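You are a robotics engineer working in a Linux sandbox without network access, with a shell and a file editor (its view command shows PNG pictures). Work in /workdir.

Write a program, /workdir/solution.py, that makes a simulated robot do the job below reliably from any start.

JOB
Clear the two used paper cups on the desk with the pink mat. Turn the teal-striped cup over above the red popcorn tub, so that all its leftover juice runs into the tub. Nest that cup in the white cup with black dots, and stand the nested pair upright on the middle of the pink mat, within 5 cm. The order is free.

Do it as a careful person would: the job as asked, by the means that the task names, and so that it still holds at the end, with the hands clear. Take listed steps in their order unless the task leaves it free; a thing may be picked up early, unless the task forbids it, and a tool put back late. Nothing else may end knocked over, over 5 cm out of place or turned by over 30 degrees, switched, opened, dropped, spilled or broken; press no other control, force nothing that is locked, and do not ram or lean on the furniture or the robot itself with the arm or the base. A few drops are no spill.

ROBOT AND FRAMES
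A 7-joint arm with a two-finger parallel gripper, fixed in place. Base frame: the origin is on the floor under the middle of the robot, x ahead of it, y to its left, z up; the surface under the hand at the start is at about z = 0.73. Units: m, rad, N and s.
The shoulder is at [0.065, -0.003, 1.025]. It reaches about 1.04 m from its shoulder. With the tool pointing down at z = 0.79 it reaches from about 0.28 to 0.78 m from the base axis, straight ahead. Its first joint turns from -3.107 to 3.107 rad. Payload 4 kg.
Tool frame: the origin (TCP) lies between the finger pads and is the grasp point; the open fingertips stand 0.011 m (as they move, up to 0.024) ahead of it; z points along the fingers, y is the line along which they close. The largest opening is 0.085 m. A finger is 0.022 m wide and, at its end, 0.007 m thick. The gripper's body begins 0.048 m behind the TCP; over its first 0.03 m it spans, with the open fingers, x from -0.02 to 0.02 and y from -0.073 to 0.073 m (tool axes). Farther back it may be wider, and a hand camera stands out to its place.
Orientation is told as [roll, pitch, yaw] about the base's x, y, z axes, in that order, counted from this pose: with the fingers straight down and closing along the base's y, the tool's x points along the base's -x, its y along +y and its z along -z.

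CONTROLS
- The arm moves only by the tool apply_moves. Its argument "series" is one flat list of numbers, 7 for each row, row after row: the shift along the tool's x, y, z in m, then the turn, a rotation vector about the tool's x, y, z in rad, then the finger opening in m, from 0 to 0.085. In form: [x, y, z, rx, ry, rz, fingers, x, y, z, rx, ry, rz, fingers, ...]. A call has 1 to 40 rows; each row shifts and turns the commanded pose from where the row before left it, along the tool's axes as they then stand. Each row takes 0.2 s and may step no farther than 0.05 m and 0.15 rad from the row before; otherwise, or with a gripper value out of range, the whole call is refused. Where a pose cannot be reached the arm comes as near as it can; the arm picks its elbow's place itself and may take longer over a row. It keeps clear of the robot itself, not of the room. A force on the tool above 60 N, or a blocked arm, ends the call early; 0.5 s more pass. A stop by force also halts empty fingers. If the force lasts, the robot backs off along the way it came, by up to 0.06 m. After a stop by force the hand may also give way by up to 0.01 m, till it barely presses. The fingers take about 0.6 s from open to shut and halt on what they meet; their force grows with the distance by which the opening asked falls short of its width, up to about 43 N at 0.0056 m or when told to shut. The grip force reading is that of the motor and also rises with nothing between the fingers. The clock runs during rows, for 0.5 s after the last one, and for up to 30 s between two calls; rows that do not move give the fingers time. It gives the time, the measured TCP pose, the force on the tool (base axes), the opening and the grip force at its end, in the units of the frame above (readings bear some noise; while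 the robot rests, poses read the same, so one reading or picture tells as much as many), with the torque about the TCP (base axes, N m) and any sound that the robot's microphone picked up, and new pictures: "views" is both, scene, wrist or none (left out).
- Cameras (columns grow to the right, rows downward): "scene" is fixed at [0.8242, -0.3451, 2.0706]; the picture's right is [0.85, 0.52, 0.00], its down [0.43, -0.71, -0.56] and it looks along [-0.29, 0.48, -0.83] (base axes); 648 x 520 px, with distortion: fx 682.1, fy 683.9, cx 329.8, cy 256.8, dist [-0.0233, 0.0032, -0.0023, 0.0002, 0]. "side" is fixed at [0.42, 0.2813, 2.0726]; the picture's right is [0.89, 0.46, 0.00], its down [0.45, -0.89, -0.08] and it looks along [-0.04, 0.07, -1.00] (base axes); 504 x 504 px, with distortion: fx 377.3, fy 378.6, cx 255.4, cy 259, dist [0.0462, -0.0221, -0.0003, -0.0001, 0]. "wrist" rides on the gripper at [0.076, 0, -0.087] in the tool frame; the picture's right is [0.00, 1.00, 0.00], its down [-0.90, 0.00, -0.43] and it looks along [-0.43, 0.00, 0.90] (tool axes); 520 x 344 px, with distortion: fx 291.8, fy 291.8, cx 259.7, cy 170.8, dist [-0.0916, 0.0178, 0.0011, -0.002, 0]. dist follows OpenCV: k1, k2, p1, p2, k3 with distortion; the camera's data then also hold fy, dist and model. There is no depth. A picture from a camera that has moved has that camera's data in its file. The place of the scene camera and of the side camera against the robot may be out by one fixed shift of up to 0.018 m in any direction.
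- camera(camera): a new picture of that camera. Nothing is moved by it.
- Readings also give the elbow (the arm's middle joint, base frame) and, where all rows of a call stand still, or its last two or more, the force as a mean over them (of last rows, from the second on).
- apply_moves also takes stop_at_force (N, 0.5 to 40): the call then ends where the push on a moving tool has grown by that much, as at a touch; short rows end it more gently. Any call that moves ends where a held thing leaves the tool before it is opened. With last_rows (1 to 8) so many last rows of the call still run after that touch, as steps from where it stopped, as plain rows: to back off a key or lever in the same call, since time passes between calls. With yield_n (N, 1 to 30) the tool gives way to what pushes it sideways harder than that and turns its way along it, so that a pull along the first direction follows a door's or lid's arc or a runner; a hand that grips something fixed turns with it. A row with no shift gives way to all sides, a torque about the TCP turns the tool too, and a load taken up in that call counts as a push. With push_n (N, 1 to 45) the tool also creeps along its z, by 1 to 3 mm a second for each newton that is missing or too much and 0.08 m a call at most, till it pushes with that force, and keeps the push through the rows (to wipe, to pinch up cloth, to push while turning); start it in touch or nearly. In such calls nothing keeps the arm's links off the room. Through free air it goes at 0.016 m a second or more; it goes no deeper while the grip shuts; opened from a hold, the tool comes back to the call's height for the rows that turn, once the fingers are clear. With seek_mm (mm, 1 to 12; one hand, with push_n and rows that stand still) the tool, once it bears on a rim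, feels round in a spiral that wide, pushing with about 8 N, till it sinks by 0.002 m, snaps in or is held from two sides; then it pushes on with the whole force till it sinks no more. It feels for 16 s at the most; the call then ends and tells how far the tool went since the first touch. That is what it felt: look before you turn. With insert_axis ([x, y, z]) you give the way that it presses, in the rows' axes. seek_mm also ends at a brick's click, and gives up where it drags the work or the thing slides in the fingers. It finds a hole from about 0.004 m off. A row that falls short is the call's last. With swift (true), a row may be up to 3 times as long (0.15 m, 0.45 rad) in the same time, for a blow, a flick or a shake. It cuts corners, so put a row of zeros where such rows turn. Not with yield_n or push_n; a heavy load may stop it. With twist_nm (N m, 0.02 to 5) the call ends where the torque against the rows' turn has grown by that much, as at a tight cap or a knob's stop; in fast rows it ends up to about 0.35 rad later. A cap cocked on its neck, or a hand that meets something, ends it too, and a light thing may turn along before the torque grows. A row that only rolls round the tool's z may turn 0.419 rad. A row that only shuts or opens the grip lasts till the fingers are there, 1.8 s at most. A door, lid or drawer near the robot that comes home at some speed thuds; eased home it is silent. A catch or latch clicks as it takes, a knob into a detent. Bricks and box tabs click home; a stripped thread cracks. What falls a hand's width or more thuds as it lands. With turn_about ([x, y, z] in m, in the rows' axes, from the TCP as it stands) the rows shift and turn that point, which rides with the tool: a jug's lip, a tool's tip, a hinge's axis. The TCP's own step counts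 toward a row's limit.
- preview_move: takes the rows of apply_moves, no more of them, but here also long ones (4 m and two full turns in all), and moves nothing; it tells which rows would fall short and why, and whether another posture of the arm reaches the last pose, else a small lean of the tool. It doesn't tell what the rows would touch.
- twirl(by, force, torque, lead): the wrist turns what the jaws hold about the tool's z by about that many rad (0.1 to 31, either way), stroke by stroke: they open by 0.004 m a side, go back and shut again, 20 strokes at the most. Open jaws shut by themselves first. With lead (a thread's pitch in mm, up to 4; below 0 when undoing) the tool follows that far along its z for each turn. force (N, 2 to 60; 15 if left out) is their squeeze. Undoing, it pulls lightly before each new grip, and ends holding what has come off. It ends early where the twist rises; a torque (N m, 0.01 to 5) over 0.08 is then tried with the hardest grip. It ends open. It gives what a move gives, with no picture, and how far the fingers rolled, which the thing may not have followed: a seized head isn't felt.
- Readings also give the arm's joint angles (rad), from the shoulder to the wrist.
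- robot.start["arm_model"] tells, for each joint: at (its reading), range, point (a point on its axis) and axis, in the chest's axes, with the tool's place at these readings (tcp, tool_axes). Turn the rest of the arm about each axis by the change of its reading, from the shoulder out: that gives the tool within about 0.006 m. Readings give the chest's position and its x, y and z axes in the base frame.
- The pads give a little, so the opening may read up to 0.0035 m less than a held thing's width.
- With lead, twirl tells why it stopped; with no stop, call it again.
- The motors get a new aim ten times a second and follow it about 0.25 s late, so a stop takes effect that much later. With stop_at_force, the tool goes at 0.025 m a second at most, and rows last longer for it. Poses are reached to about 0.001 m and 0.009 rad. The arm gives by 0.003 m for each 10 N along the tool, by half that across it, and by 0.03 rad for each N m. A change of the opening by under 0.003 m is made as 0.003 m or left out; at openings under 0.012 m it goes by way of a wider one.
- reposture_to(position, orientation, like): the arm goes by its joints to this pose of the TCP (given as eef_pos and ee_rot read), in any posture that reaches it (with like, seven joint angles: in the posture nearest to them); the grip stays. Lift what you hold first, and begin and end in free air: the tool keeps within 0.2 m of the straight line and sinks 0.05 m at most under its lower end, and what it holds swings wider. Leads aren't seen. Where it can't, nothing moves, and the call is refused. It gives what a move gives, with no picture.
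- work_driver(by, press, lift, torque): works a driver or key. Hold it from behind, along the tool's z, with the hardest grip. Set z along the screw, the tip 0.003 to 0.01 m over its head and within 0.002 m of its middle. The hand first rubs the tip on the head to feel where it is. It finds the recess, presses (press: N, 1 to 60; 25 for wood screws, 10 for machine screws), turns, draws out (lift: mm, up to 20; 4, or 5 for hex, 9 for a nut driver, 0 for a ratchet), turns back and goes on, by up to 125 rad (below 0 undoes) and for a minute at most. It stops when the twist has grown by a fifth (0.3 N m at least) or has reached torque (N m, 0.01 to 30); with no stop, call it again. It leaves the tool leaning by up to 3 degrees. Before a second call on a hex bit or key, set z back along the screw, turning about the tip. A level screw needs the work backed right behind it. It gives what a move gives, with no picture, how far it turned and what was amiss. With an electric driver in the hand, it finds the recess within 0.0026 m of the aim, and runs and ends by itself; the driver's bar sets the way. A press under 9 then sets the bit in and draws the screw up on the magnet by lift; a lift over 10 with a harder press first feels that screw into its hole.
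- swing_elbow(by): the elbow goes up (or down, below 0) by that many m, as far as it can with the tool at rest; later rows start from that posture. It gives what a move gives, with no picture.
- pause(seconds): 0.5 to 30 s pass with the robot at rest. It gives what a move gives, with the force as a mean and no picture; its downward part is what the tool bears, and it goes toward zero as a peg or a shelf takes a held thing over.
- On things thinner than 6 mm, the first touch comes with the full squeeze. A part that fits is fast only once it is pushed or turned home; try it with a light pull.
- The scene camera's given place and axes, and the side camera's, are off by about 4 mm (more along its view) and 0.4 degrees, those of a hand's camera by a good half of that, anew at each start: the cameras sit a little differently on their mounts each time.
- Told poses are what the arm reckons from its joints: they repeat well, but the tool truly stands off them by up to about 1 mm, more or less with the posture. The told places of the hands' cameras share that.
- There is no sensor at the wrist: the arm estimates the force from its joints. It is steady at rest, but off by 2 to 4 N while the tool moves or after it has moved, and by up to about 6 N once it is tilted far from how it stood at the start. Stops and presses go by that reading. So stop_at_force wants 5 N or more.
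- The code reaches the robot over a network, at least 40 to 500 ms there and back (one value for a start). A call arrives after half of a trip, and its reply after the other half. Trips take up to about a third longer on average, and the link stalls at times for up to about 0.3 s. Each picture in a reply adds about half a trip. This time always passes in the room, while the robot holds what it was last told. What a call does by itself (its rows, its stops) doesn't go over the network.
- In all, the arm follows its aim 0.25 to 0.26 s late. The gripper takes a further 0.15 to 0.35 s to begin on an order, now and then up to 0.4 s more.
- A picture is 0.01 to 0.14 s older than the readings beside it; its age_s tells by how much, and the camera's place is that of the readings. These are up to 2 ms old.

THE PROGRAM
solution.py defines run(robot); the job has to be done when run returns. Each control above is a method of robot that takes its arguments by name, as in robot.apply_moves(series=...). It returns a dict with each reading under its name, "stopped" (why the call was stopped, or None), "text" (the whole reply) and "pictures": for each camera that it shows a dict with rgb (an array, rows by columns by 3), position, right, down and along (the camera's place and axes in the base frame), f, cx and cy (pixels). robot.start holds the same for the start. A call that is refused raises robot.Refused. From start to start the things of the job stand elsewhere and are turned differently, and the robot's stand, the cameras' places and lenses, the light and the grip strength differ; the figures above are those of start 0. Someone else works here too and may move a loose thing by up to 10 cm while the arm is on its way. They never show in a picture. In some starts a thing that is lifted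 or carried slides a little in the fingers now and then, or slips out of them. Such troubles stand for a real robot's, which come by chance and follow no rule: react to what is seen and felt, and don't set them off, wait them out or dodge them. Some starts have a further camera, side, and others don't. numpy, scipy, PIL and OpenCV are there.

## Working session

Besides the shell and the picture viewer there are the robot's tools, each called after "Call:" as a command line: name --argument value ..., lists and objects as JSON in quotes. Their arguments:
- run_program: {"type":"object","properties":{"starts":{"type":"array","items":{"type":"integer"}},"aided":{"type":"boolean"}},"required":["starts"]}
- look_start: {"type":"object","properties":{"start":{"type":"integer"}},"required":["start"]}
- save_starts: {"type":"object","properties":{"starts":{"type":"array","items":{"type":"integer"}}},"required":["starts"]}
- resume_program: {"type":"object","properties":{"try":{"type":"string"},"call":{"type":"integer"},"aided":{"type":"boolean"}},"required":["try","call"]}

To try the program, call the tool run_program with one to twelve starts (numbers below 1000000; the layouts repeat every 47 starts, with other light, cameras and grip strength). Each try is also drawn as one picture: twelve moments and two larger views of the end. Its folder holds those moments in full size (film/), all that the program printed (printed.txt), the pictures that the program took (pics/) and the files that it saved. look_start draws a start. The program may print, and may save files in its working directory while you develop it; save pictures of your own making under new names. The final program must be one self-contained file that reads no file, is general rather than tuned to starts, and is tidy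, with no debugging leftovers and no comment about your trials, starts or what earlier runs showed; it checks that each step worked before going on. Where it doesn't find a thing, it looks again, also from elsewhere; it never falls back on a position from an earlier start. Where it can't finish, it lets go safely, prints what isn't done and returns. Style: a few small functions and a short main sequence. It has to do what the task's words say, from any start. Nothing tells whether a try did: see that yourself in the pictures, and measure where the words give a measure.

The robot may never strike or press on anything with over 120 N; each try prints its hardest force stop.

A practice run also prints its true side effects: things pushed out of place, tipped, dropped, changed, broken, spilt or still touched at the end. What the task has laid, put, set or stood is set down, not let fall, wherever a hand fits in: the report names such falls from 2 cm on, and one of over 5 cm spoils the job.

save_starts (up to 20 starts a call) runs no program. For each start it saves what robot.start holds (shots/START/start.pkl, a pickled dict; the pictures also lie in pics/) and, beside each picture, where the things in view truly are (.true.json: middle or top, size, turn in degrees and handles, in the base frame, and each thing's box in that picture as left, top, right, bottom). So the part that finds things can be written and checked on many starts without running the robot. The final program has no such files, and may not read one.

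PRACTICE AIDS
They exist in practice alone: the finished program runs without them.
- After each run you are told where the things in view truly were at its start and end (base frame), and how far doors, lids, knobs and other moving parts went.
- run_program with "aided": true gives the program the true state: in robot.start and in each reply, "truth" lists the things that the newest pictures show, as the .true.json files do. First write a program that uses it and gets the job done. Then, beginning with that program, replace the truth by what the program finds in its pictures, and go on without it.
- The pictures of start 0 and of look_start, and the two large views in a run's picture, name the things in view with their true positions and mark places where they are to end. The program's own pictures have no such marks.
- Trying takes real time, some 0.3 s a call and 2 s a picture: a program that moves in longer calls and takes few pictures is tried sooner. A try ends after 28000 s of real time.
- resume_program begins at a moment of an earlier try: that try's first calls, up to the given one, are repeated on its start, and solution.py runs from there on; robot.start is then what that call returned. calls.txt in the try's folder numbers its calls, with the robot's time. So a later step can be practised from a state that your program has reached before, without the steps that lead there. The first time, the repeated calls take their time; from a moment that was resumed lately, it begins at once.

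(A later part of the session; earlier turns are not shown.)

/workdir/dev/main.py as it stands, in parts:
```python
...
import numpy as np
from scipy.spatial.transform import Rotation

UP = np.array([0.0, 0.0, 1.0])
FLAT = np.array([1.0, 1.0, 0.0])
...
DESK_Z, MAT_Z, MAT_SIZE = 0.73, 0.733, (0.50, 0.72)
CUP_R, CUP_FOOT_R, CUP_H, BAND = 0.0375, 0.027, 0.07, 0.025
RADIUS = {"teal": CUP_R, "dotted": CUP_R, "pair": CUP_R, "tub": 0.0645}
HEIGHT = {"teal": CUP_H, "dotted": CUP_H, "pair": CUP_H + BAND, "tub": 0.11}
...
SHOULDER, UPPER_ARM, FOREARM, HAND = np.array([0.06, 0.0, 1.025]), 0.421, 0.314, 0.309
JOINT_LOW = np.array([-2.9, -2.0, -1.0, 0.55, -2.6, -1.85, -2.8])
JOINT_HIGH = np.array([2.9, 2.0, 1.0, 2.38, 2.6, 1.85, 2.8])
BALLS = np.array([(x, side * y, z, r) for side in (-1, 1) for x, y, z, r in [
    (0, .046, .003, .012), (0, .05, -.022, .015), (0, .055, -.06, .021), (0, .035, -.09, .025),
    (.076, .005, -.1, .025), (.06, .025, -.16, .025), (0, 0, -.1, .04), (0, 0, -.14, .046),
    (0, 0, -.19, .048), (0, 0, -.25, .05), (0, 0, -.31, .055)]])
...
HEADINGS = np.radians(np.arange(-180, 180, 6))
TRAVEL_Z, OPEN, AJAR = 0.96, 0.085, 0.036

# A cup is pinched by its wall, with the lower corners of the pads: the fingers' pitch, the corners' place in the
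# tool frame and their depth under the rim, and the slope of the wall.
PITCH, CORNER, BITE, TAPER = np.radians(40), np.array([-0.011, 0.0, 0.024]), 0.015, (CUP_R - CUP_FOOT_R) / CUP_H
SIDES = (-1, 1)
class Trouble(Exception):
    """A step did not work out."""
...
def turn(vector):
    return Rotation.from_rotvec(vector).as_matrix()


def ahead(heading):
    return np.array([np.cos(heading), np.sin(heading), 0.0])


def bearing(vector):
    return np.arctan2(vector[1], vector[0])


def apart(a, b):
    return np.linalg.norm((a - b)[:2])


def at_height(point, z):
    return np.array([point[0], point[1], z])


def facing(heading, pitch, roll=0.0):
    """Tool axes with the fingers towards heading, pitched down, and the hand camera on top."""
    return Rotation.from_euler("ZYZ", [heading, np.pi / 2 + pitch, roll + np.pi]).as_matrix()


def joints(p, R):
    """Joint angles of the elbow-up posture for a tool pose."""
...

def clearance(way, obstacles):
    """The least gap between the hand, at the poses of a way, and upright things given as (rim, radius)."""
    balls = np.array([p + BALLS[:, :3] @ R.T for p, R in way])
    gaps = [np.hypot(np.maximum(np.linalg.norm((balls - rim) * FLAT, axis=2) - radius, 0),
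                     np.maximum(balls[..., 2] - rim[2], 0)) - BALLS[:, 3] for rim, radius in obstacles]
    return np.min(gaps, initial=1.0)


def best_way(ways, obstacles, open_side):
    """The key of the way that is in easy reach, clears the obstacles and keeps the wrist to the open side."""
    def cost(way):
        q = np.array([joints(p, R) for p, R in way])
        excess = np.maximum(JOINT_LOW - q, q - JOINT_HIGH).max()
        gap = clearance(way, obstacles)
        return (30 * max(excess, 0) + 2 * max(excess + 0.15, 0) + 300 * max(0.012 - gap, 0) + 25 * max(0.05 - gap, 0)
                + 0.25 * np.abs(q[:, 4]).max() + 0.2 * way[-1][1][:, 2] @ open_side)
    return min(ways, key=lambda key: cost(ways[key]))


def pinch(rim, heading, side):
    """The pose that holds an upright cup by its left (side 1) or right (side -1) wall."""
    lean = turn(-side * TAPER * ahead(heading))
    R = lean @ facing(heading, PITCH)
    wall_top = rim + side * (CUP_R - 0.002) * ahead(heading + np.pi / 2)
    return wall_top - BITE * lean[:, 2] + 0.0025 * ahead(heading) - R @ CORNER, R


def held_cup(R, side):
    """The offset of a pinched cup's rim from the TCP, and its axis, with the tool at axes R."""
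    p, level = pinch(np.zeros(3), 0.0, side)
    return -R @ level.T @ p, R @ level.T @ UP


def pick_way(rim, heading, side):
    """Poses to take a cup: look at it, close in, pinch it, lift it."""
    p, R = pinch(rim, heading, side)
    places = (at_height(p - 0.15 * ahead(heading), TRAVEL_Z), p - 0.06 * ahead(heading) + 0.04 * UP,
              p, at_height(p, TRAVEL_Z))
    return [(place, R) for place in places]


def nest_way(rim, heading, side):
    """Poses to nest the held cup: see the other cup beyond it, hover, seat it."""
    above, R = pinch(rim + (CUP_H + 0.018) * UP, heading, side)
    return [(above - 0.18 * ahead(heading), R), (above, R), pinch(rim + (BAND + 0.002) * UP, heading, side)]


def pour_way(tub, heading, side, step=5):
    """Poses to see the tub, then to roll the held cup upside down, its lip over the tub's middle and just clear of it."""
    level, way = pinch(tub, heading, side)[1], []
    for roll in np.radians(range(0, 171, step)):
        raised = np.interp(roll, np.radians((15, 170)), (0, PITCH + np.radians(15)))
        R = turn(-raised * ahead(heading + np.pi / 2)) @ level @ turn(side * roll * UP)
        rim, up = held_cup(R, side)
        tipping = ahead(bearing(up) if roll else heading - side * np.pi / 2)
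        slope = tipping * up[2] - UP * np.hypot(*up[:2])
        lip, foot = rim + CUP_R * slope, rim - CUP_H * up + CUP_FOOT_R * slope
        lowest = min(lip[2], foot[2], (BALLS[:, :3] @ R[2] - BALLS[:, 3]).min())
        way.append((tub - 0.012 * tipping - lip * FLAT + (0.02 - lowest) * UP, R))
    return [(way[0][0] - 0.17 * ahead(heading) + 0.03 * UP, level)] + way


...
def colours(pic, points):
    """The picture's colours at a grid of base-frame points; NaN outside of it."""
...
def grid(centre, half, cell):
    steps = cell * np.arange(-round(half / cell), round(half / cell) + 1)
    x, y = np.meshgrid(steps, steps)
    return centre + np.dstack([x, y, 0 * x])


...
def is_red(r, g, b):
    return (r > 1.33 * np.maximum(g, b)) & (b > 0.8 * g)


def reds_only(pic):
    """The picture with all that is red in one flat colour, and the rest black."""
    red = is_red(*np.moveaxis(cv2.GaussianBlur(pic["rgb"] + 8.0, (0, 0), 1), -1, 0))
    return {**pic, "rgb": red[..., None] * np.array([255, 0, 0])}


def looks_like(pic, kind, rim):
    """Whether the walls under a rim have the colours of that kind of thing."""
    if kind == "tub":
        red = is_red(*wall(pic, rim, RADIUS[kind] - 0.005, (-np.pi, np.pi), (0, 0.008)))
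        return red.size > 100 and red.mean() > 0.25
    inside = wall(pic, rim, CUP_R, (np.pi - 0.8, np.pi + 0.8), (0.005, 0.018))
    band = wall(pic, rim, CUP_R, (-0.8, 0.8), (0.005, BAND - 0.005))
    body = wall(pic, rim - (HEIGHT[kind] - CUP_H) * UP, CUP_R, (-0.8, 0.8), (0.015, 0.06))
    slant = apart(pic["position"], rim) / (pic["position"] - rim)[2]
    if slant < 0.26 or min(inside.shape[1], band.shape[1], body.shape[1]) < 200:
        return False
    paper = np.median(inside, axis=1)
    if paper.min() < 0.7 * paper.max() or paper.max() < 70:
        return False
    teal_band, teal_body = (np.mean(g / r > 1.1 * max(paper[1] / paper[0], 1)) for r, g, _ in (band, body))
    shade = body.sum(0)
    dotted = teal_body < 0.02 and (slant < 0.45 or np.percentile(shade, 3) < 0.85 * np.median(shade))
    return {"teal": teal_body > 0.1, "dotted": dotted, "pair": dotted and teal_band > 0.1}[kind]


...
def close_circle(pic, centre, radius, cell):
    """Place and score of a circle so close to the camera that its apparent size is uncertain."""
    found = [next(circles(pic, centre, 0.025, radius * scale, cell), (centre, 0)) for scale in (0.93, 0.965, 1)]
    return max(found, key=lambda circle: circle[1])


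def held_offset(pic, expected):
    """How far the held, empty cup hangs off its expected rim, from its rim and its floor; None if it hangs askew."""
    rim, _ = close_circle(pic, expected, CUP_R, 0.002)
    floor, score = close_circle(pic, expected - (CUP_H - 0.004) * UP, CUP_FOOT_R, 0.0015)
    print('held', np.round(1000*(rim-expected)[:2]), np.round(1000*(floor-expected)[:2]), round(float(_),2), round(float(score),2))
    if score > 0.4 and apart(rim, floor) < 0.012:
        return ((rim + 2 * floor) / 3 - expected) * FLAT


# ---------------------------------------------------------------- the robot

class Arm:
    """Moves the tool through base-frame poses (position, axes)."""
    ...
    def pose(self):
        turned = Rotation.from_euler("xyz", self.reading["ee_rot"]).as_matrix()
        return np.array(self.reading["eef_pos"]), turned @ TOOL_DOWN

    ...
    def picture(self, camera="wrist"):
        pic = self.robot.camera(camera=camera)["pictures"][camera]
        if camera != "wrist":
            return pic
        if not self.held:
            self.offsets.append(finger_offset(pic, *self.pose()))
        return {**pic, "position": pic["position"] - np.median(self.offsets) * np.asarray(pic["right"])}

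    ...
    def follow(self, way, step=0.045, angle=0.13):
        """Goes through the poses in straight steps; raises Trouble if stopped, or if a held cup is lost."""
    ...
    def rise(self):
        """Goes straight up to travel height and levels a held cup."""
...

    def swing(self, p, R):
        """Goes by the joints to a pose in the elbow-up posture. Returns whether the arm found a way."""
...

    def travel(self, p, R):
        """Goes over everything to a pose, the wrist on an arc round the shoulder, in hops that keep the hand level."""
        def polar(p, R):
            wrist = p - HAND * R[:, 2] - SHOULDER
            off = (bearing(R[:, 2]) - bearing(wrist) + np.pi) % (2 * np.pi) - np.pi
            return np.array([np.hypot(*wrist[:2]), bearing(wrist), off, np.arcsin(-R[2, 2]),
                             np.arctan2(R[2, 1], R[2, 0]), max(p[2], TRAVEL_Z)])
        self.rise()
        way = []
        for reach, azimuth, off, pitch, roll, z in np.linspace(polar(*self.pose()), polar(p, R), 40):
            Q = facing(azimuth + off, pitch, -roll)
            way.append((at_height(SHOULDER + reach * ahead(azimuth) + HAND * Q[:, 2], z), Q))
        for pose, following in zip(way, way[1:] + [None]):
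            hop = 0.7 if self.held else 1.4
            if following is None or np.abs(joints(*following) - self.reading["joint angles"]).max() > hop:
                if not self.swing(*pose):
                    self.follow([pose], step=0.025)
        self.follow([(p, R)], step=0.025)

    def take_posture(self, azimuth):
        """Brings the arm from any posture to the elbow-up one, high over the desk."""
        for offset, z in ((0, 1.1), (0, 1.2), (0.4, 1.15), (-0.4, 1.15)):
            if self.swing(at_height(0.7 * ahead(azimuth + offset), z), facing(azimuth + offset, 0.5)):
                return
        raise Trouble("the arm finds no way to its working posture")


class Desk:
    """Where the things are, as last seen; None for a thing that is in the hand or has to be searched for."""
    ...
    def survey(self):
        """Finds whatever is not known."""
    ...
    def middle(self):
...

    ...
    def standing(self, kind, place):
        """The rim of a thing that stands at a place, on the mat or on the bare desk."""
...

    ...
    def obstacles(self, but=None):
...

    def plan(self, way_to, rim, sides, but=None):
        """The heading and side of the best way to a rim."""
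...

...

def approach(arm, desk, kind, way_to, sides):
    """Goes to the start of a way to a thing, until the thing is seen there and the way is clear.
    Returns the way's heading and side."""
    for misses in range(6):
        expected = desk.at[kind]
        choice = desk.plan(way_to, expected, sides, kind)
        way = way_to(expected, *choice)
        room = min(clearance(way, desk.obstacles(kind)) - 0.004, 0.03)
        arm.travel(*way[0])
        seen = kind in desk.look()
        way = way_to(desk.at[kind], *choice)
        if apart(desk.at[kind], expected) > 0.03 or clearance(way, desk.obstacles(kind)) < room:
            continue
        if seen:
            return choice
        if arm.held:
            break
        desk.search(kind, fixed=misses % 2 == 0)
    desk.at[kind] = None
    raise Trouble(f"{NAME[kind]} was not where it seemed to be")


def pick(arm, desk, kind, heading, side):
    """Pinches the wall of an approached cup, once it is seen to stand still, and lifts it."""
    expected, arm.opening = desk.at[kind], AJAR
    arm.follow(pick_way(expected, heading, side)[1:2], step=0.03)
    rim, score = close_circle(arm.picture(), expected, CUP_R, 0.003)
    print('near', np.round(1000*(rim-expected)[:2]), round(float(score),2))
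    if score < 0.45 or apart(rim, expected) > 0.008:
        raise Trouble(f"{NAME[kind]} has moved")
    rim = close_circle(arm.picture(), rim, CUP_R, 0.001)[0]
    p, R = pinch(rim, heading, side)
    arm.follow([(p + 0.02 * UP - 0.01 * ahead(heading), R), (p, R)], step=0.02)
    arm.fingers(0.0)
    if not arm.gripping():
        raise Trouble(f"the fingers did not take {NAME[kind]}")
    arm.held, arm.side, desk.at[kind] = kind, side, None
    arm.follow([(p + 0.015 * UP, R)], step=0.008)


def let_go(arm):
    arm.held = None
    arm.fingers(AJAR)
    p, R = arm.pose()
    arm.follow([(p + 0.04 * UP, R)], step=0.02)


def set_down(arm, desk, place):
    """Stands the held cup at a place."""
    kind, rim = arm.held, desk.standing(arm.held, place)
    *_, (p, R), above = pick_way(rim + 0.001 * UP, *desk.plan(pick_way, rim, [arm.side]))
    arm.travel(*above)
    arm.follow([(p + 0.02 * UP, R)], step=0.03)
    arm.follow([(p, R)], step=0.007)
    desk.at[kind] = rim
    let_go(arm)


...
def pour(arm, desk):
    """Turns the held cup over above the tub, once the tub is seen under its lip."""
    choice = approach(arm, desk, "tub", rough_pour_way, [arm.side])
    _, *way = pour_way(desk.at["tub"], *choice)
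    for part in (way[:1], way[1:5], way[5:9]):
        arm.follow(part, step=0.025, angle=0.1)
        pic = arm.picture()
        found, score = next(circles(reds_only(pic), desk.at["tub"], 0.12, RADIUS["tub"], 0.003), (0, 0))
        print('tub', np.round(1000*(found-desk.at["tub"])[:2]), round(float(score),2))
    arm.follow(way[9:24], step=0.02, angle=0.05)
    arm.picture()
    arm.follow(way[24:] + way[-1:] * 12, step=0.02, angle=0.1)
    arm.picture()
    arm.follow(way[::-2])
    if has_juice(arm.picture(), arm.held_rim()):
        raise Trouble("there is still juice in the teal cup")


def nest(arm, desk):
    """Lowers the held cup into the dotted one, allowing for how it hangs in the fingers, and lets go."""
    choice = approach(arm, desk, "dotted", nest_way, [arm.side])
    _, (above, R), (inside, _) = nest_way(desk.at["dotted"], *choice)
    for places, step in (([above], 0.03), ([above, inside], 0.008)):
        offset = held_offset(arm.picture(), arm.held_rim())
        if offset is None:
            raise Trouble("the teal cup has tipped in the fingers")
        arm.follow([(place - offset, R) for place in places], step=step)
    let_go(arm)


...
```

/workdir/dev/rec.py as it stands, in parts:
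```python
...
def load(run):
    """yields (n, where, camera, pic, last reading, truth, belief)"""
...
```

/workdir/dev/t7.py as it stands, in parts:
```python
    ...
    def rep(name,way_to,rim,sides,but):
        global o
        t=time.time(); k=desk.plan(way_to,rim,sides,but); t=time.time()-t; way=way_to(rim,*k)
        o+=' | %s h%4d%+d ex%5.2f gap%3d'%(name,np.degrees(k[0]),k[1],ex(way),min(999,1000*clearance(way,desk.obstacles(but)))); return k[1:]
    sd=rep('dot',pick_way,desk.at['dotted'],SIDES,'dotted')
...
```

View /workdir/dev/m.png

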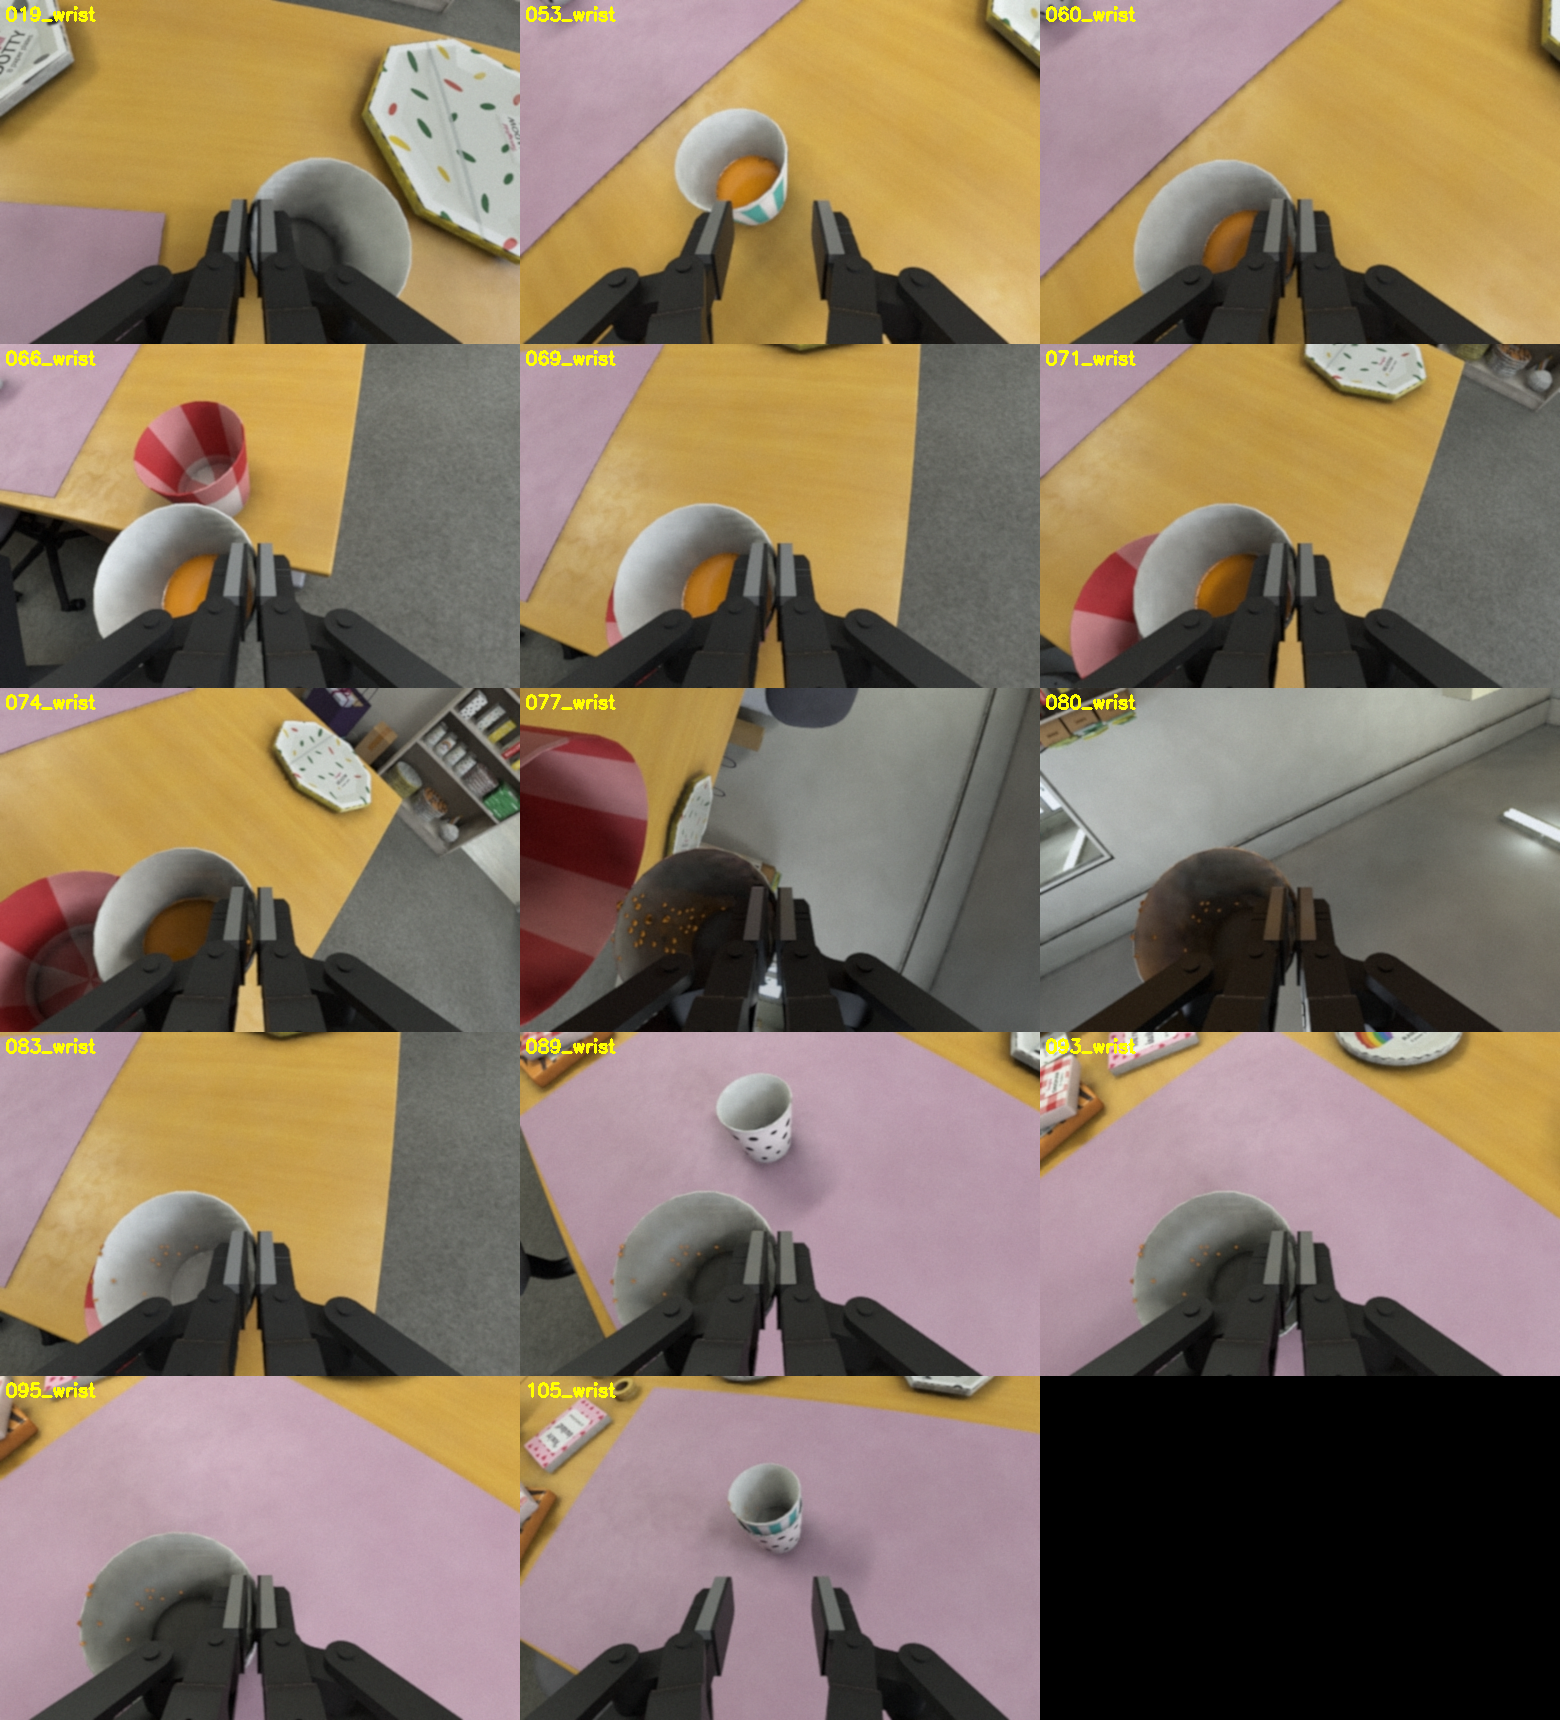

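```bash
cd /workdir && sed -n 60,70p runs/020_start0/calls.txt | cut -c1-160; cat > dev/exp_drain.py <<'E'

def run(robot):
    arm = Arm(robot); arm.opening = 0.0; arm.held = 'teal'; arm.side = -1
    arm.picture()
    for s in (2, 4, 10):
        arm.reading = robot.pause(seconds=s); arm.picture()
    p, R = arm.pose()
    for amp, n in ((0.015, 3), (0.04, 3)):
        d = R.T @ (amp * UP)
        rows = [*d, 0, 0, 0, 0, *-d, 0, 0, 0, 0] * n + [0] * 14
        arm.reading = robot.apply_moves(series=[float(x) for x in rows]); print(arm.reading['text']); arm.picture()
    d = R.T @ (0.08 * UP)
    rows = [*d/2, 0, 0, 0, 0] * 2 + [0] * 7 + [*-d, 0, 0, 0, 0] + [0] * 14
    arm.reading = robot.apply_moves(series=[float(x) for x in rows * 3], swift=True); arm.picture(); arm.picture('scene')
E
cat dev/main.py dev/exp_drain.py > solution.py
```

```text
60 95.1 s apply_moves
61 95.3 s camera
62 102.1 s apply_moves
63 102.2 s camera
64 107.5 s apply_moves
65 107.6 s camera
66 115.4 s apply_moves
67 115.5 s camera
68 116.7 s apply_moves
69 119.3 s reposture_to
70 121.3 s reposture_to
```

Call:
resume_program --try "020_start0" --call 64 --aided true

```text
start 0: the program ran to its end; ended at 136 s after 14 calls; force stops 0; side effects: treat cup tipped; treat cup is still touched; picture: runs/021_start0/film.png
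truly, at the start (base frame, m): treat cup middle [0.553, 0.295, 0.765], turned 139.0 degrees; popcorn tub middle [0.544, 0.071, 0.785], turned 32.0 degrees; treat cup middle [0.693, 0.51, 0.765], turned 59.0 degrees; pink desk mat middle [0.216, 0.654, 0.731], turned 47.0 degrees
truly, at the end (base frame, m): treat cup middle [0.54, 0.06, 1.026], turned 21.0 degrees; popcorn tub middle [0.544, 0.071, 0.785], turned 32.0 degrees; treat cup middle [0.213, 0.656, 0.768], turned 100.0 degrees; pink desk mat middle [0.216, 0.654, 0.731], turned 47.0 degrees
  return _methods._mean(a, axis=axis, dtype=dtype,
  ret = ret.dtype.type(ret / rcount)
time_s: 128.9
eef_pos: [0.4934, 0.0489, 0.9972]
ee_rot: [2.374, -1.202, -1.191]
ft_force: [1.1, 5.0, 3.0]
mean force: [0.9, 4.98, 2.73]
moment: [-0.08, -0.64, -0.25]
width: 0.0058
finger_force: 41.2
joint angles: [-1.178, 1.309, -0.805, 2.011, 2.068, -1.117, 2.578]
elbow: [0.2079, -0.3771, 1.138]
joints allow a turn about the tool's z of: [5.76, -1.396]
chest position: [0.0, -0.0001, 1.0248]
chest axes: [[1.0, 0.0, 0.0], [0.0, 1.0, 0.0], [0.0, 0.0, 1.0]]
time_s: 131.4
eef_pos: [0.4933, 0.0492, 0.9972]
ee_rot: [2.374, -1.202, -1.191]
ft_force: [2.0, 2.2, 4.1]
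mean force: [2.01, 2.4, 3.29]
moment: [-0.45, -0.42, -0.12]
width: 0.0058
finger_force: 40.4
joint angles: [-1.18, 1.311, -0.808, 2.011, 2.068, -1.115, 2.578]
elbow: [0.2081, -0.3781, 1.137]
joints allow a turn about the tool's z of: [5.76, -1.396]
chest position: [0.0, -0.0001, 1.0248]
chest axes: [[1.0, 0.0, 0.0], [0.0, 1.0, 0.0], [0.0, 0.0, 1.0]]
```

```bash
cd /workdir && ls runs/021_start0/pics/*.png | tail -9; python3 - <<'E'
import cv2,glob,numpy as np
fs=sorted(glob.glob('/workdir/runs/021_start0/pics/*wrist.png'))[-7:]
ims=[cv2.resize(np.uint8(255*(cv2.imread(f)[150:344,70:280]/255.)**.55),None,fx=1.8,fy=1.8,interpolation=cv2.INTER_CUBIC) for f in fs]
ims.append(ims[0]*0)
cv2.imwrite('/workdir/dev/m.png',np.vstack([np.hstack(ims[:4]),np.hstack(ims[4:8])]))
E
```

```text
runs/021_start0/pics/082_wrist.png
runs/021_start0/pics/084_wrist.png
runs/021_start0/pics/087_wrist.png
runs/021_start0/pics/090_wrist.png
runs/021_start0/pics/092_wrist.png
runs/021_start0/pics/094_wrist.png
runs/021_start0/pics/097_wrist.png
runs/021_start0/pics/098_scene.png
```

View /workdir/dev/m.png

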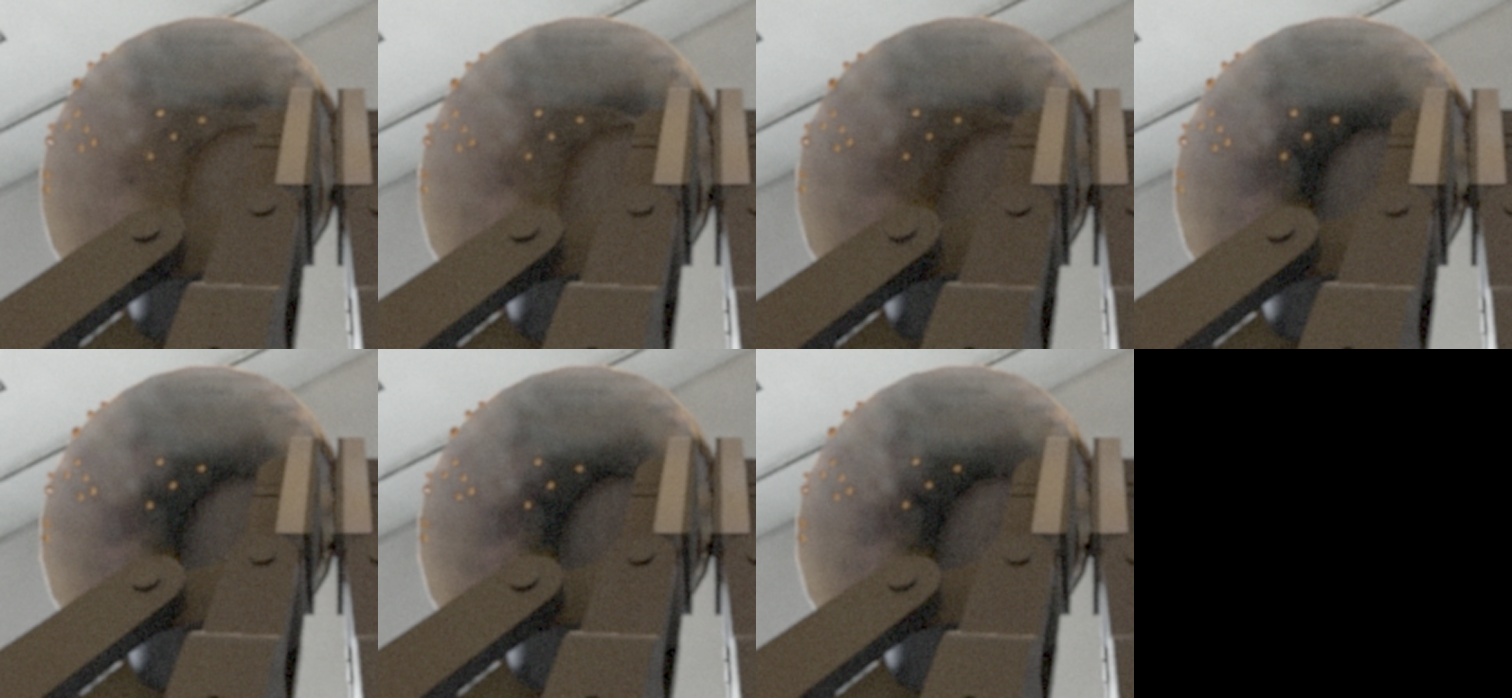

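```bash
cd /workdir && cp dev/main.py dev/main_v3.py && python3 - <<'E'
s=open('dev/main.py').read()
def rep(a,b,n=1):
    global s
    assert s.count(a)>=1,a
    s=s.replace(a,b) if n==0 else s.replace(a,b,n)
def cut(a,b,new):
    global s
    i=s.index(a); j=s.index(b,i); s=s[:i]+new+s[j:]
rep('''TRAVEL_Z, OPEN, AJAR = 0.96, 0.085, 0.036
''','''TRAVEL_Z, CARRY_Z, OPEN, AJAR = 0.96, 0.85, 0.085, 0.036
''')
rep('''CUP_R, CUP_FOOT_R, CUP_H, BAND = 0.0375, 0.027, 0.07, 0.025
''','''CUP_R, CUP_FOOT_R, CUP_H, BAND, TAPER = 0.0375, 0.027, 0.07, 0.025, 0.15
''')
cut('# A cup is pinched','SIDES =','''# A cup is pinched by its wall, with the lower corners of the pads: the fingers' pitch and sideways lean, and the
# corners' place in the tool frame and depth under the rim.
PITCH, LEAN, CORNER, BITE = np.radians(40), 0.09, np.array([-0.011, 0.0, 0.024]), 0.015
''')
rep('turn(-side * TAPER * ahead(heading))','turn(-side * LEAN * ahead(heading))')
cut('def clearance','def best_way','''def gaps(way, obstacles, balls=BALLS):
    """For each pose of a way, the gap between the hand and upright things given as (rim, radius)."""
    centres = np.array([p + balls[:, :3] @ R.T for p, R in way])
    least = np.ones(len(way))
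    for rim, radius in obstacles:
        beside, above = np.linalg.norm((centres - rim) * FLAT, axis=2) - radius, centres[..., 2] - rim[2]
        least = np.minimum(least, (np.hypot(beside.clip(0), above.clip(0)) - balls[:, 3]).min(1))
    return least


def strain(way):
    """The cost of taking the joints near to their limits or past them."""
    q = np.array([joints(p, R) for p, R in way])
    excess = np.maximum(JOINT_LOW - q, q - JOINT_HIGH).max()
    return 30 * max(excess, 0) + 2 * max(excess + 0.15, 0) + 0.25 * np.abs(q[:, 4]).max()


''')
cut('    def cost(way):','    return min(ways','''    def cost(way):
        gap = gaps(way, obstacles).min()
        return strain(way) + 300 * max(0.012 - gap, 0) + 25 * max(0.05 - gap, 0) + 0.2 * way[-1][1][:, 2] @ open_side
''')
rep('def pinch(rim','''def arc(start, end, count, bulge=0.0):
    """Poses from start to end that take the wrist round the shoulder, on an arc that bulges out by so much."""
    def polar(p, R):
        wrist = p - HAND * R[:, 2] - SHOULDER
        off = (bearing(R[:, 2]) - bearing(wrist) + np.pi) % (2 * np.pi) - np.pi
        return [np.hypot(*wrist[:2]), bearing(wrist), off, np.arcsin(-R[2, 2]), np.arctan2(-R[2, 1], R[2, 0]), p[2], 0]
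    way = []
    for reach, azimuth, off, pitch, roll, z, phase in np.linspace(polar(*start), polar(*end)[:-1] + [np.pi], count):
        R = facing(azimuth + off, pitch, roll)
        way.append((at_height(SHOULDER + (reach + bulge * np.sin(phase)) * ahead(azimuth) + HAND * R[:, 2], z), R))
    return way


def pinch(rim''')
rep('def pick_way','''def carry_way(start, end, side, obstacles):
    """Poses that take a held cup from start to end a little above the desk: round the obstacles, else over them."""
    rim, up = held_cup(np.eye(3), side)
    balls = np.vstack([BALLS, [*rim - 0.02 * up, 0.04], [*rim - 0.05 * up, 0.036]])
    ends = [(at_height(p, CARRY_Z), R) for p, R in (start, end)]
    count = 4 + int(apart(start[0], end[0]) / 0.04 + np.linalg.norm(start[1] - end[1]) / 0.3)
    ways = {bulge: arc(*ends, count, bulge) for bulge in np.linspace(-0.09, 0.12, 8)}
    way = ways[min(ways, key=lambda bulge: 3 * abs(bulge) + strain(ways[bulge])
                   + 10 * np.exp(-gaps(ways[bulge], obstacles, balls) / 0.04).mean())]
    heights = np.full(count, CARRY_Z)
    for _ in range(10):
        heights += 0.012 * (gaps([(at_height(p, z), R) for (p, R), z in zip(way, heights)], obstacles, balls) < 0.02)
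    heights = maximum_filter1d(heights, 3)
    return [(at_height(p, z), R) for (p, R), z in zip(way, heights)] + [end]


def pick_way''')
rep('from scipy.spatial','from scipy.ndimage import maximum_filter1d\nfrom scipy.spatial')
cut('def nest_way','def pour_way','''def set_down_way(rim, heading, side):
    """Poses to stand the held cup down: hover, seat it, and lift the open hand."""
    p, R = pinch(rim + 0.001 * UP, heading, side)
    return [(at_height(p, CARRY_Z), R), (p, R), (at_height(p, TRAVEL_Z), R)]


def nest_way(rim, heading, side):
    """Poses to nest the held cup: see the other cup beyond it, rise, hover, seat it."""
    above, R = pinch(rim + (CUP_H + 0.018) * UP, heading, side)
    return [(at_height(above - 0.19 * ahead(heading), CARRY_Z), R), (above - 0.11 * ahead(heading), R), (above, R),
            pinch(rim + (BAND + 0.002) * UP, heading, side)]


''')
cut('    def travel(self','    def take_posture','''    def travel(self, p, R):
        """Goes over everything to a pose, in hops that are short enough to keep the hand level."""
        self.rise()
        way = arc(self.pose(), (at_height(p, max(p[2], TRAVEL_Z)), R), 40)
        for pose, following in zip(way, way[1:] + [None]):
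            q = np.array(self.reading["joint angles"])
            change = joints(*following) - q if following else np.full(7, np.inf)
            change[[4, 6]] = change[4] * min(abs(q[5]) + abs(change[5]), 1), np.sin(change[4] + change[6])
            if not np.abs(change).max() < (0.7 if self.held else 1.4) and not self.swing(*pose):
                self.follow([pose], step=0.025)
        self.follow([(p, R)], step=0.025)

''')
cut('''        for pose, following in zip(way, way[1:] + [None]):
            q =''','''        self.follow([(p, R)], step=0.025)

    def take_posture''','''        for pose, following in zip(way, way[1:] + [None]):
            if following is None or hop(self.reading["joint angles"], joints(*following)) > (0.7 if self.held else 1.4):
                if not self.swing(*pose):
                    self.follow([pose], step=0.025)
''')
rep('def gaps(way','''def hop(q, goal):
    """The largest turn between two postures; a straight wrist may turn its two rolls against each other freely."""
    change = goal - q
    change[[4, 6]] = change[4] * min(abs(q[5]) + abs(goal[5]), 1), change[4] + change[6]
    return np.abs(change).max()


def gaps(way''')
rep('def approach(arm','''def go(arm, desk, pose):
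    """Takes the hand to a pose: with an empty cup low over the desk, else over everything."""
    if arm.held and (arm.held == "dotted" or desk.poured):
        arm.follow(carry_way(arm.pose(), pose, arm.side, desk.obstacles()))
    else:
        arm.travel(*pose)


def approach(arm''')
rep('''        room = min(clearance(way, desk.obstacles(kind)) - 0.004, 0.03)
        arm.travel(*way[0])''','''        room = min(gaps(way, desk.obstacles(kind)).min() - 0.004, 0.03)
        go(arm, desk, way[0])''')
rep("clearance(way, desk.obstacles(kind)) < room","gaps(way, desk.obstacles(kind)).min() < room")
rep('''    rim, score = close_circle(arm.picture(), expected, CUP_R, 0.003)
''','''    pic = arm.picture()
    rim, score = close_circle(pic, expected, CUP_R, 0.003)
''')
rep('''    rim = close_circle(arm.picture(), rim, CUP_R, 0.001)[0]
    p, R = pinch(rim, heading, side)''','''    p, R = pinch(close_circle(pic, rim, CUP_R, 0.001)[0], heading, side)''')
cut('''    *_, (p, R), above = pick_way''','''    desk.at[kind] = rim''','''    above, seat, _ = set_down_way(rim, *desk.plan(set_down_way, rim, [arm.side]))
    go(arm, desk, above)
    arm.follow([seat], step=0.008)
''')
cut('''    for part in (way[:1]''','''    if has_juice''','''    arm.follow(way[:9], step=0.025, angle=0.1)
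    if not tub_in_place(arm.picture(), desk.at["tub"]):
        raise Trouble("the tub has moved")
    arm.follow(way[9:24], step=0.02, angle=0.05)
    arm.follow(way[24:] + way[-1:] * 10, step=0.02, angle=0.1)
    arm.follow(way[:0:-3] + way[:1], angle=0.145)
''')
cut('def reds_only','def looks_like','''def tub_in_place(pic, rim):
    """Whether the red that shows past the held cup reaches out to the tub's rim and no farther."""
    points = grid(rim, 0.16, 0.004)
    red = is_red(*np.moveaxis(cv2.GaussianBlur(colours(pic, points), (0, 0), 1) + 8, -1, 0))
    beyond = np.linalg.norm(points - rim, axis=2)[red] - RADIUS["tub"]
    print('tub', np.sum(abs(beyond + 0.01) < 0.01), np.sum(beyond > 0.015), len(beyond))
    return True


''')
cut('def held_offset','# ---------------------------------------------------------------- the robot','')
s=s.rstrip('\n')+'\n'
cut('''    _, (above, R), (inside, _) = nest_way''','''    let_go(arm)


# ---------------------------------------------------------------- the job''','''    _, *way, inside = nest_way(desk.at["dotted"], *choice)
    arm.follow(way, step=0.035)
    arm.picture()
    arm.follow([inside], step=0.008)
''')
rep('tries=3','tries=2')
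open('dev/main.py','w').write(s)
E
sed -i 's/clearance(way,desk.obstacles(but))/gaps(way,desk.obstacles(but)).min()/' dev/t7.py
cat > dev/t13.py <<'E'
import sys,pickle,json,time
sys.path.insert(0,'/workdir/dev')
from main import *
import matplotlib; matplotlib.use('Agg'); import matplotlib.pyplot as plt
E
python3 dev/t13.py; cat > dev/t13.py <<'E'
import sys,pickle,json,time
sys.path.insert(0,'/workdir/dev')
from main import *
class R_: pass
def ex(way):
    q=np.array([joints(p,R) for p,R in way]); return np.maximum(JOINT_LOW-q,q-JOINT_HIGH).max()
tiles=[]
for s in range(20):
    d=pickle.load(open(f'/workdir/shots/{s}/start.pkl','rb'))
    r=R_(); r.start=d; r.camera=lambda camera:{'pictures':d['pictures']}
    arm=Arm(r); desk=Desk(arm); desk.survey()
    C=np.array([.45,.15,.733]); im=np.nan_to_num(colours(d['pictures']['scene'],grid(C,.76,.004))).clip(0,255).astype(np.uint8)[:,:,::-1].copy()
    px=lambda p: tuple(int(x) for x in (p-C)[:2]/.004+190)
    def draw(way,side,col):
        for p,R in way:
            cv2.circle(im,px(p+held_cup(R,side)[0]),2 if p[2]<CARRY_Z+.005 else 4,col if p[2]<CARRY_Z+.005 else (0,0,0),-1)
        for p,R in (way[0],way[-1]): cv2.line(im,px(p),px(p-HAND*R[:,2]),col,1)
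    for rim,rad in desk.obstacles(): cv2.circle(im,px(rim),int(rad/.004),(0,255,0),1)
    cv2.circle(im,px(SHOULDER),5,(0,255,255),-1)
    h,sd=desk.plan(pick_way,desk.at['dotted'],SIDES,'dotted'); a=pinch(desk.at['dotted'],h,sd); desk.at['dotted']=None
    rim=desk.standing('dotted',desk.middle()); b=set_down_way(rim,*desk.plan(set_down_way,rim,[sd]))[0]
    t=time.time(); w=carry_way(a,b,sd,desk.obstacles()); t=time.time()-t; draw(w,sd,(255,0,0)); o='%2d dot n%d ex%.2f t%.1f'%(s,len(w),ex(w),t)
    desk.at['dotted']=rim; desk.at['teal']=None
    h,sd=desk.plan(rough_pour_way,desk.at['tub'],SIDES,'tub'); a=pour_way(desk.at['tub'],h,sd)[1]
    nw=nest_way(rim,*desk.plan(nest_way,rim,[sd],'dotted')); w=carry_way(a,nw[0],sd,desk.obstacles()); draw(w,sd,(0,0,255))
    print(o,' teal n%d ex%.2f %.2f'%(len(w),ex(w),ex(nw))); tiles.append(im[::-1])
cv2.imwrite('/workdir/dev/m.png',np.vstack([np.hstack(tiles[i*5:i*5+5]) for i in range(4)]))
E
python3 dev/t13.py
```

```text
 0 dot n20 ex-0.51 t0.0  teal n26 ex-0.17 -0.17
 1 dot n20 ex-0.38 t0.1  teal n23 ex-0.19 -0.19
 2 dot n16 ex-0.36 t0.0  teal n25 ex-0.16 -0.16
 3 dot n25 ex-0.18 t0.1  teal n25 ex-0.19 -0.25
 4 dot n17 ex-0.38 t0.0  teal n25 ex-0.16 -0.16
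 5 dot n15 ex-0.25 t0.0  teal n23 ex-0.26 -0.26
 6 dot n22 ex-0.36 t0.1  teal n25 ex-0.15 -0.15
 7 dot n25 ex-0.41 t0.1  teal n20 ex-0.25 -0.25
 8 dot n18 ex-0.26 t0.0  teal n22 ex-0.16 -0.16
 9 dot n27 ex-0.26 t0.1  teal n26 ex-0.22 -0.22
10 dot n19 ex-0.45 t0.0  teal n22 ex-0.17 -0.17
11 dot n19 ex-0.27 t0.0  teal n22 ex-0.25 -0.25
12 dot n21 ex-0.19 t0.1  teal n20 ex-0.12 -0.16
13 dot n25 ex-0.50 t0.0  teal n25 ex-0.23 -0.23
14 dot n20 ex-0.20 t0.0  teal n23 ex-0.14 -0.16
15 dot n21 ex-0.17 t0.1  teal n24 ex-0.14 -0.16
16 dot n17 ex-0.14 t0.0  teal n18 ex-0.17 -0.17
17 dot n25 ex-0.39 t0.1  teal n20 ex-0.13 -0.14
18 dot n20 ex-0.41 t0.1  teal n25 ex-0.25 -0.25
19 dot n27 ex-0.15 t0.1  teal n26 ex-0.16 -0.17Traceback (most recent call last):
  File "/workdir/dev/t13.py", line 4, in <module>
    import matplotlib; matplotlib.use('Agg'); import matplotlib.pyplot as plt
    ^^^^^^^^^^^^^^^^^
ModuleNotFoundError: No module named 'matplotlib'
```

View /workdir/dev/m.png

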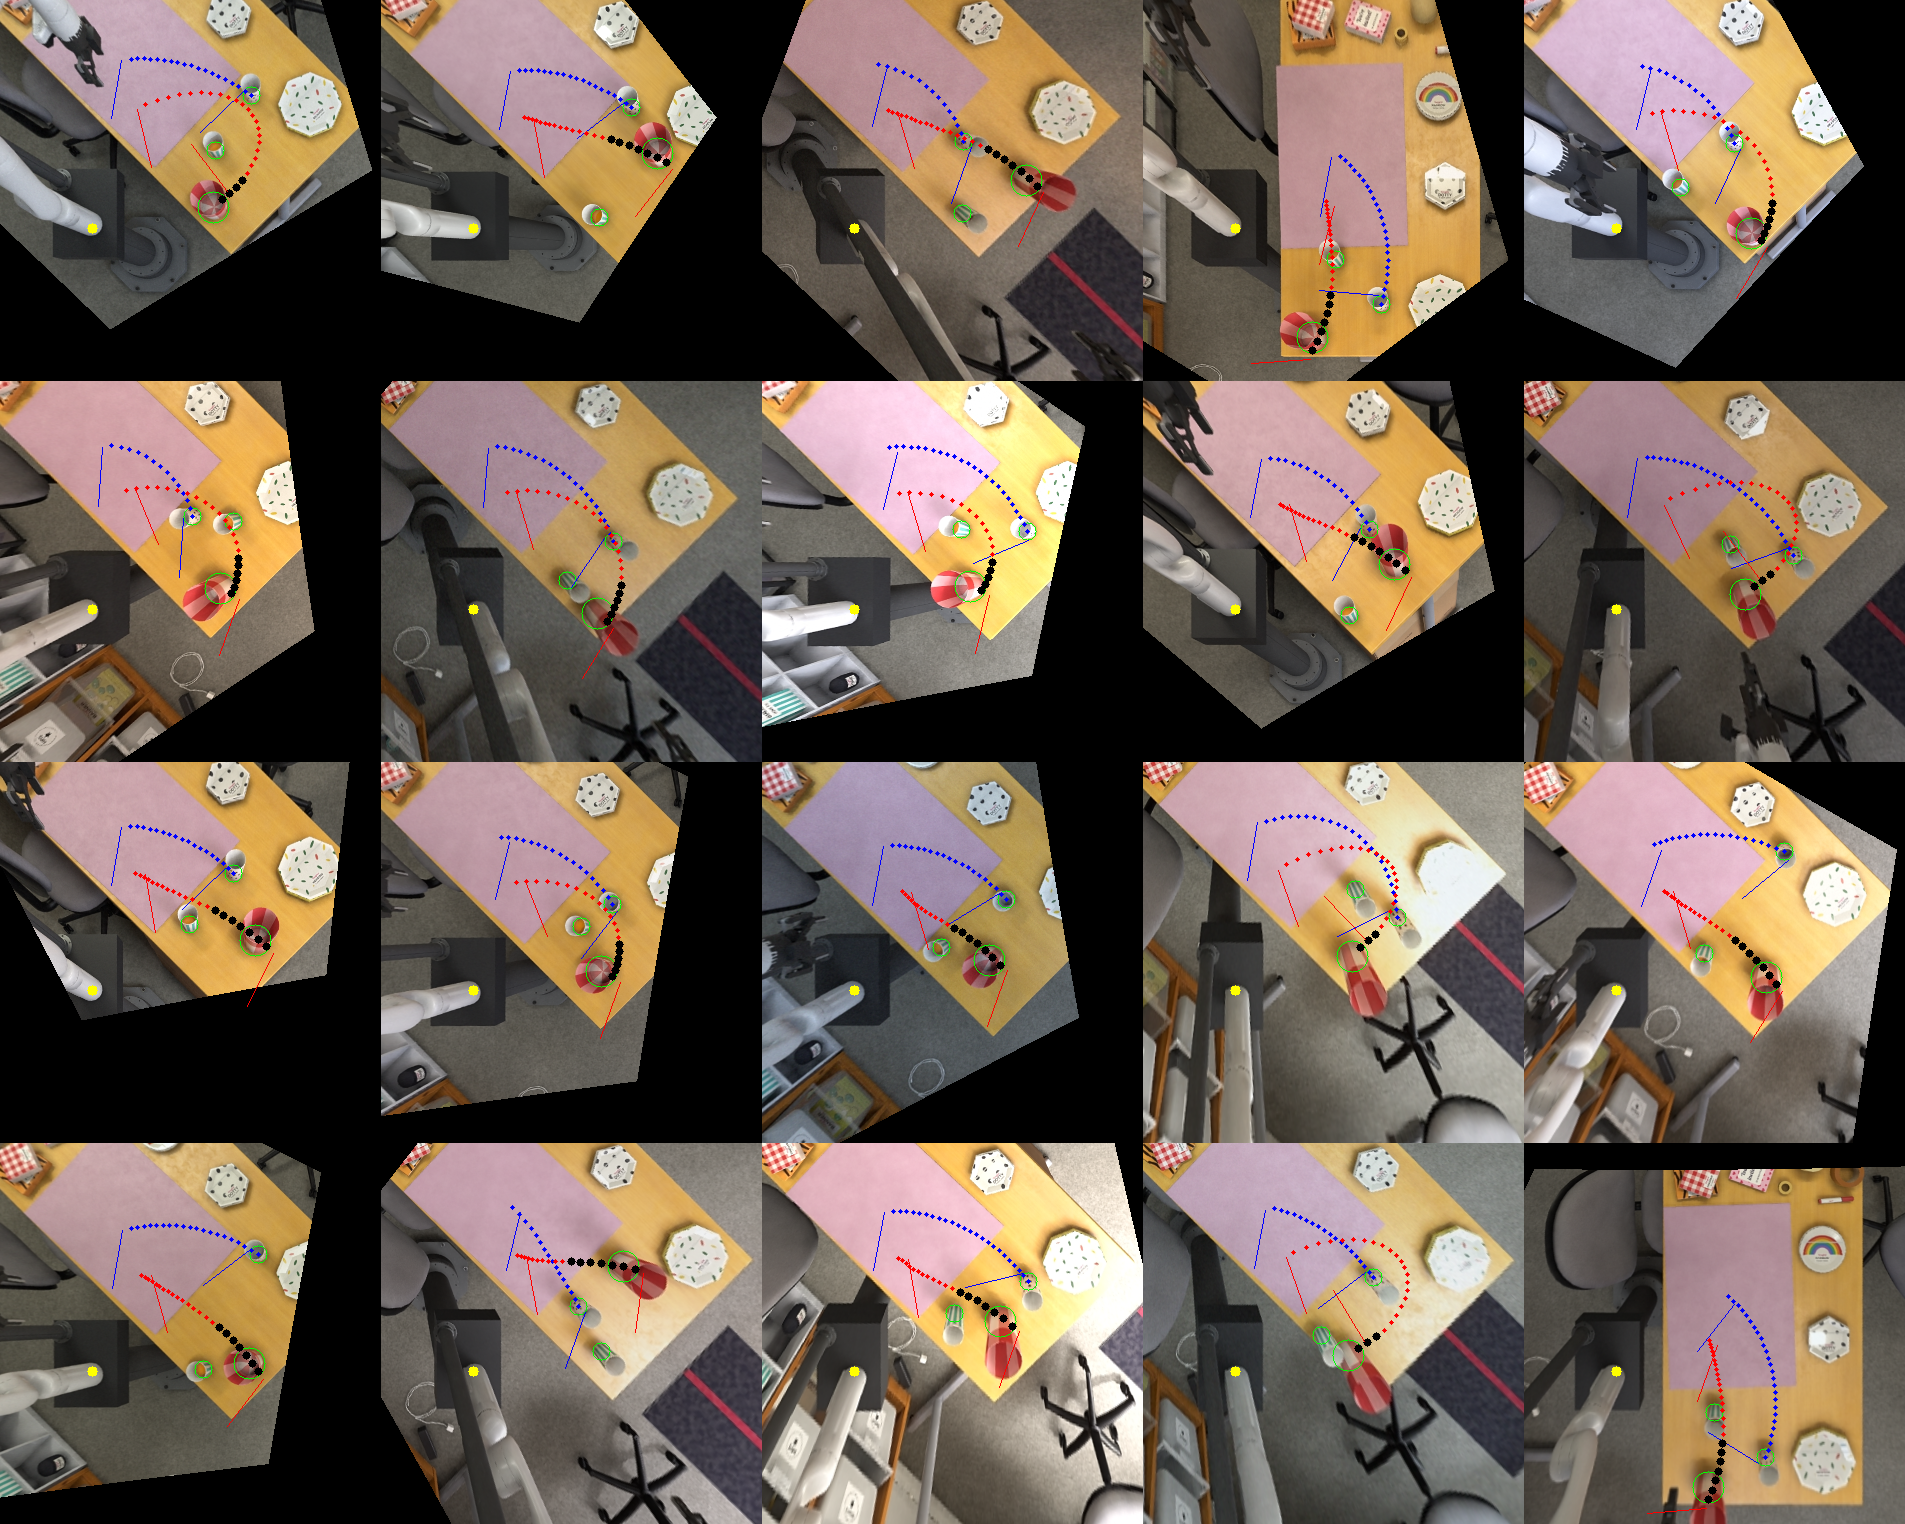

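```bash
cd /workdir && cat dev/main.py dev/wrap.py > solution.py
```

```text
(no output)
```

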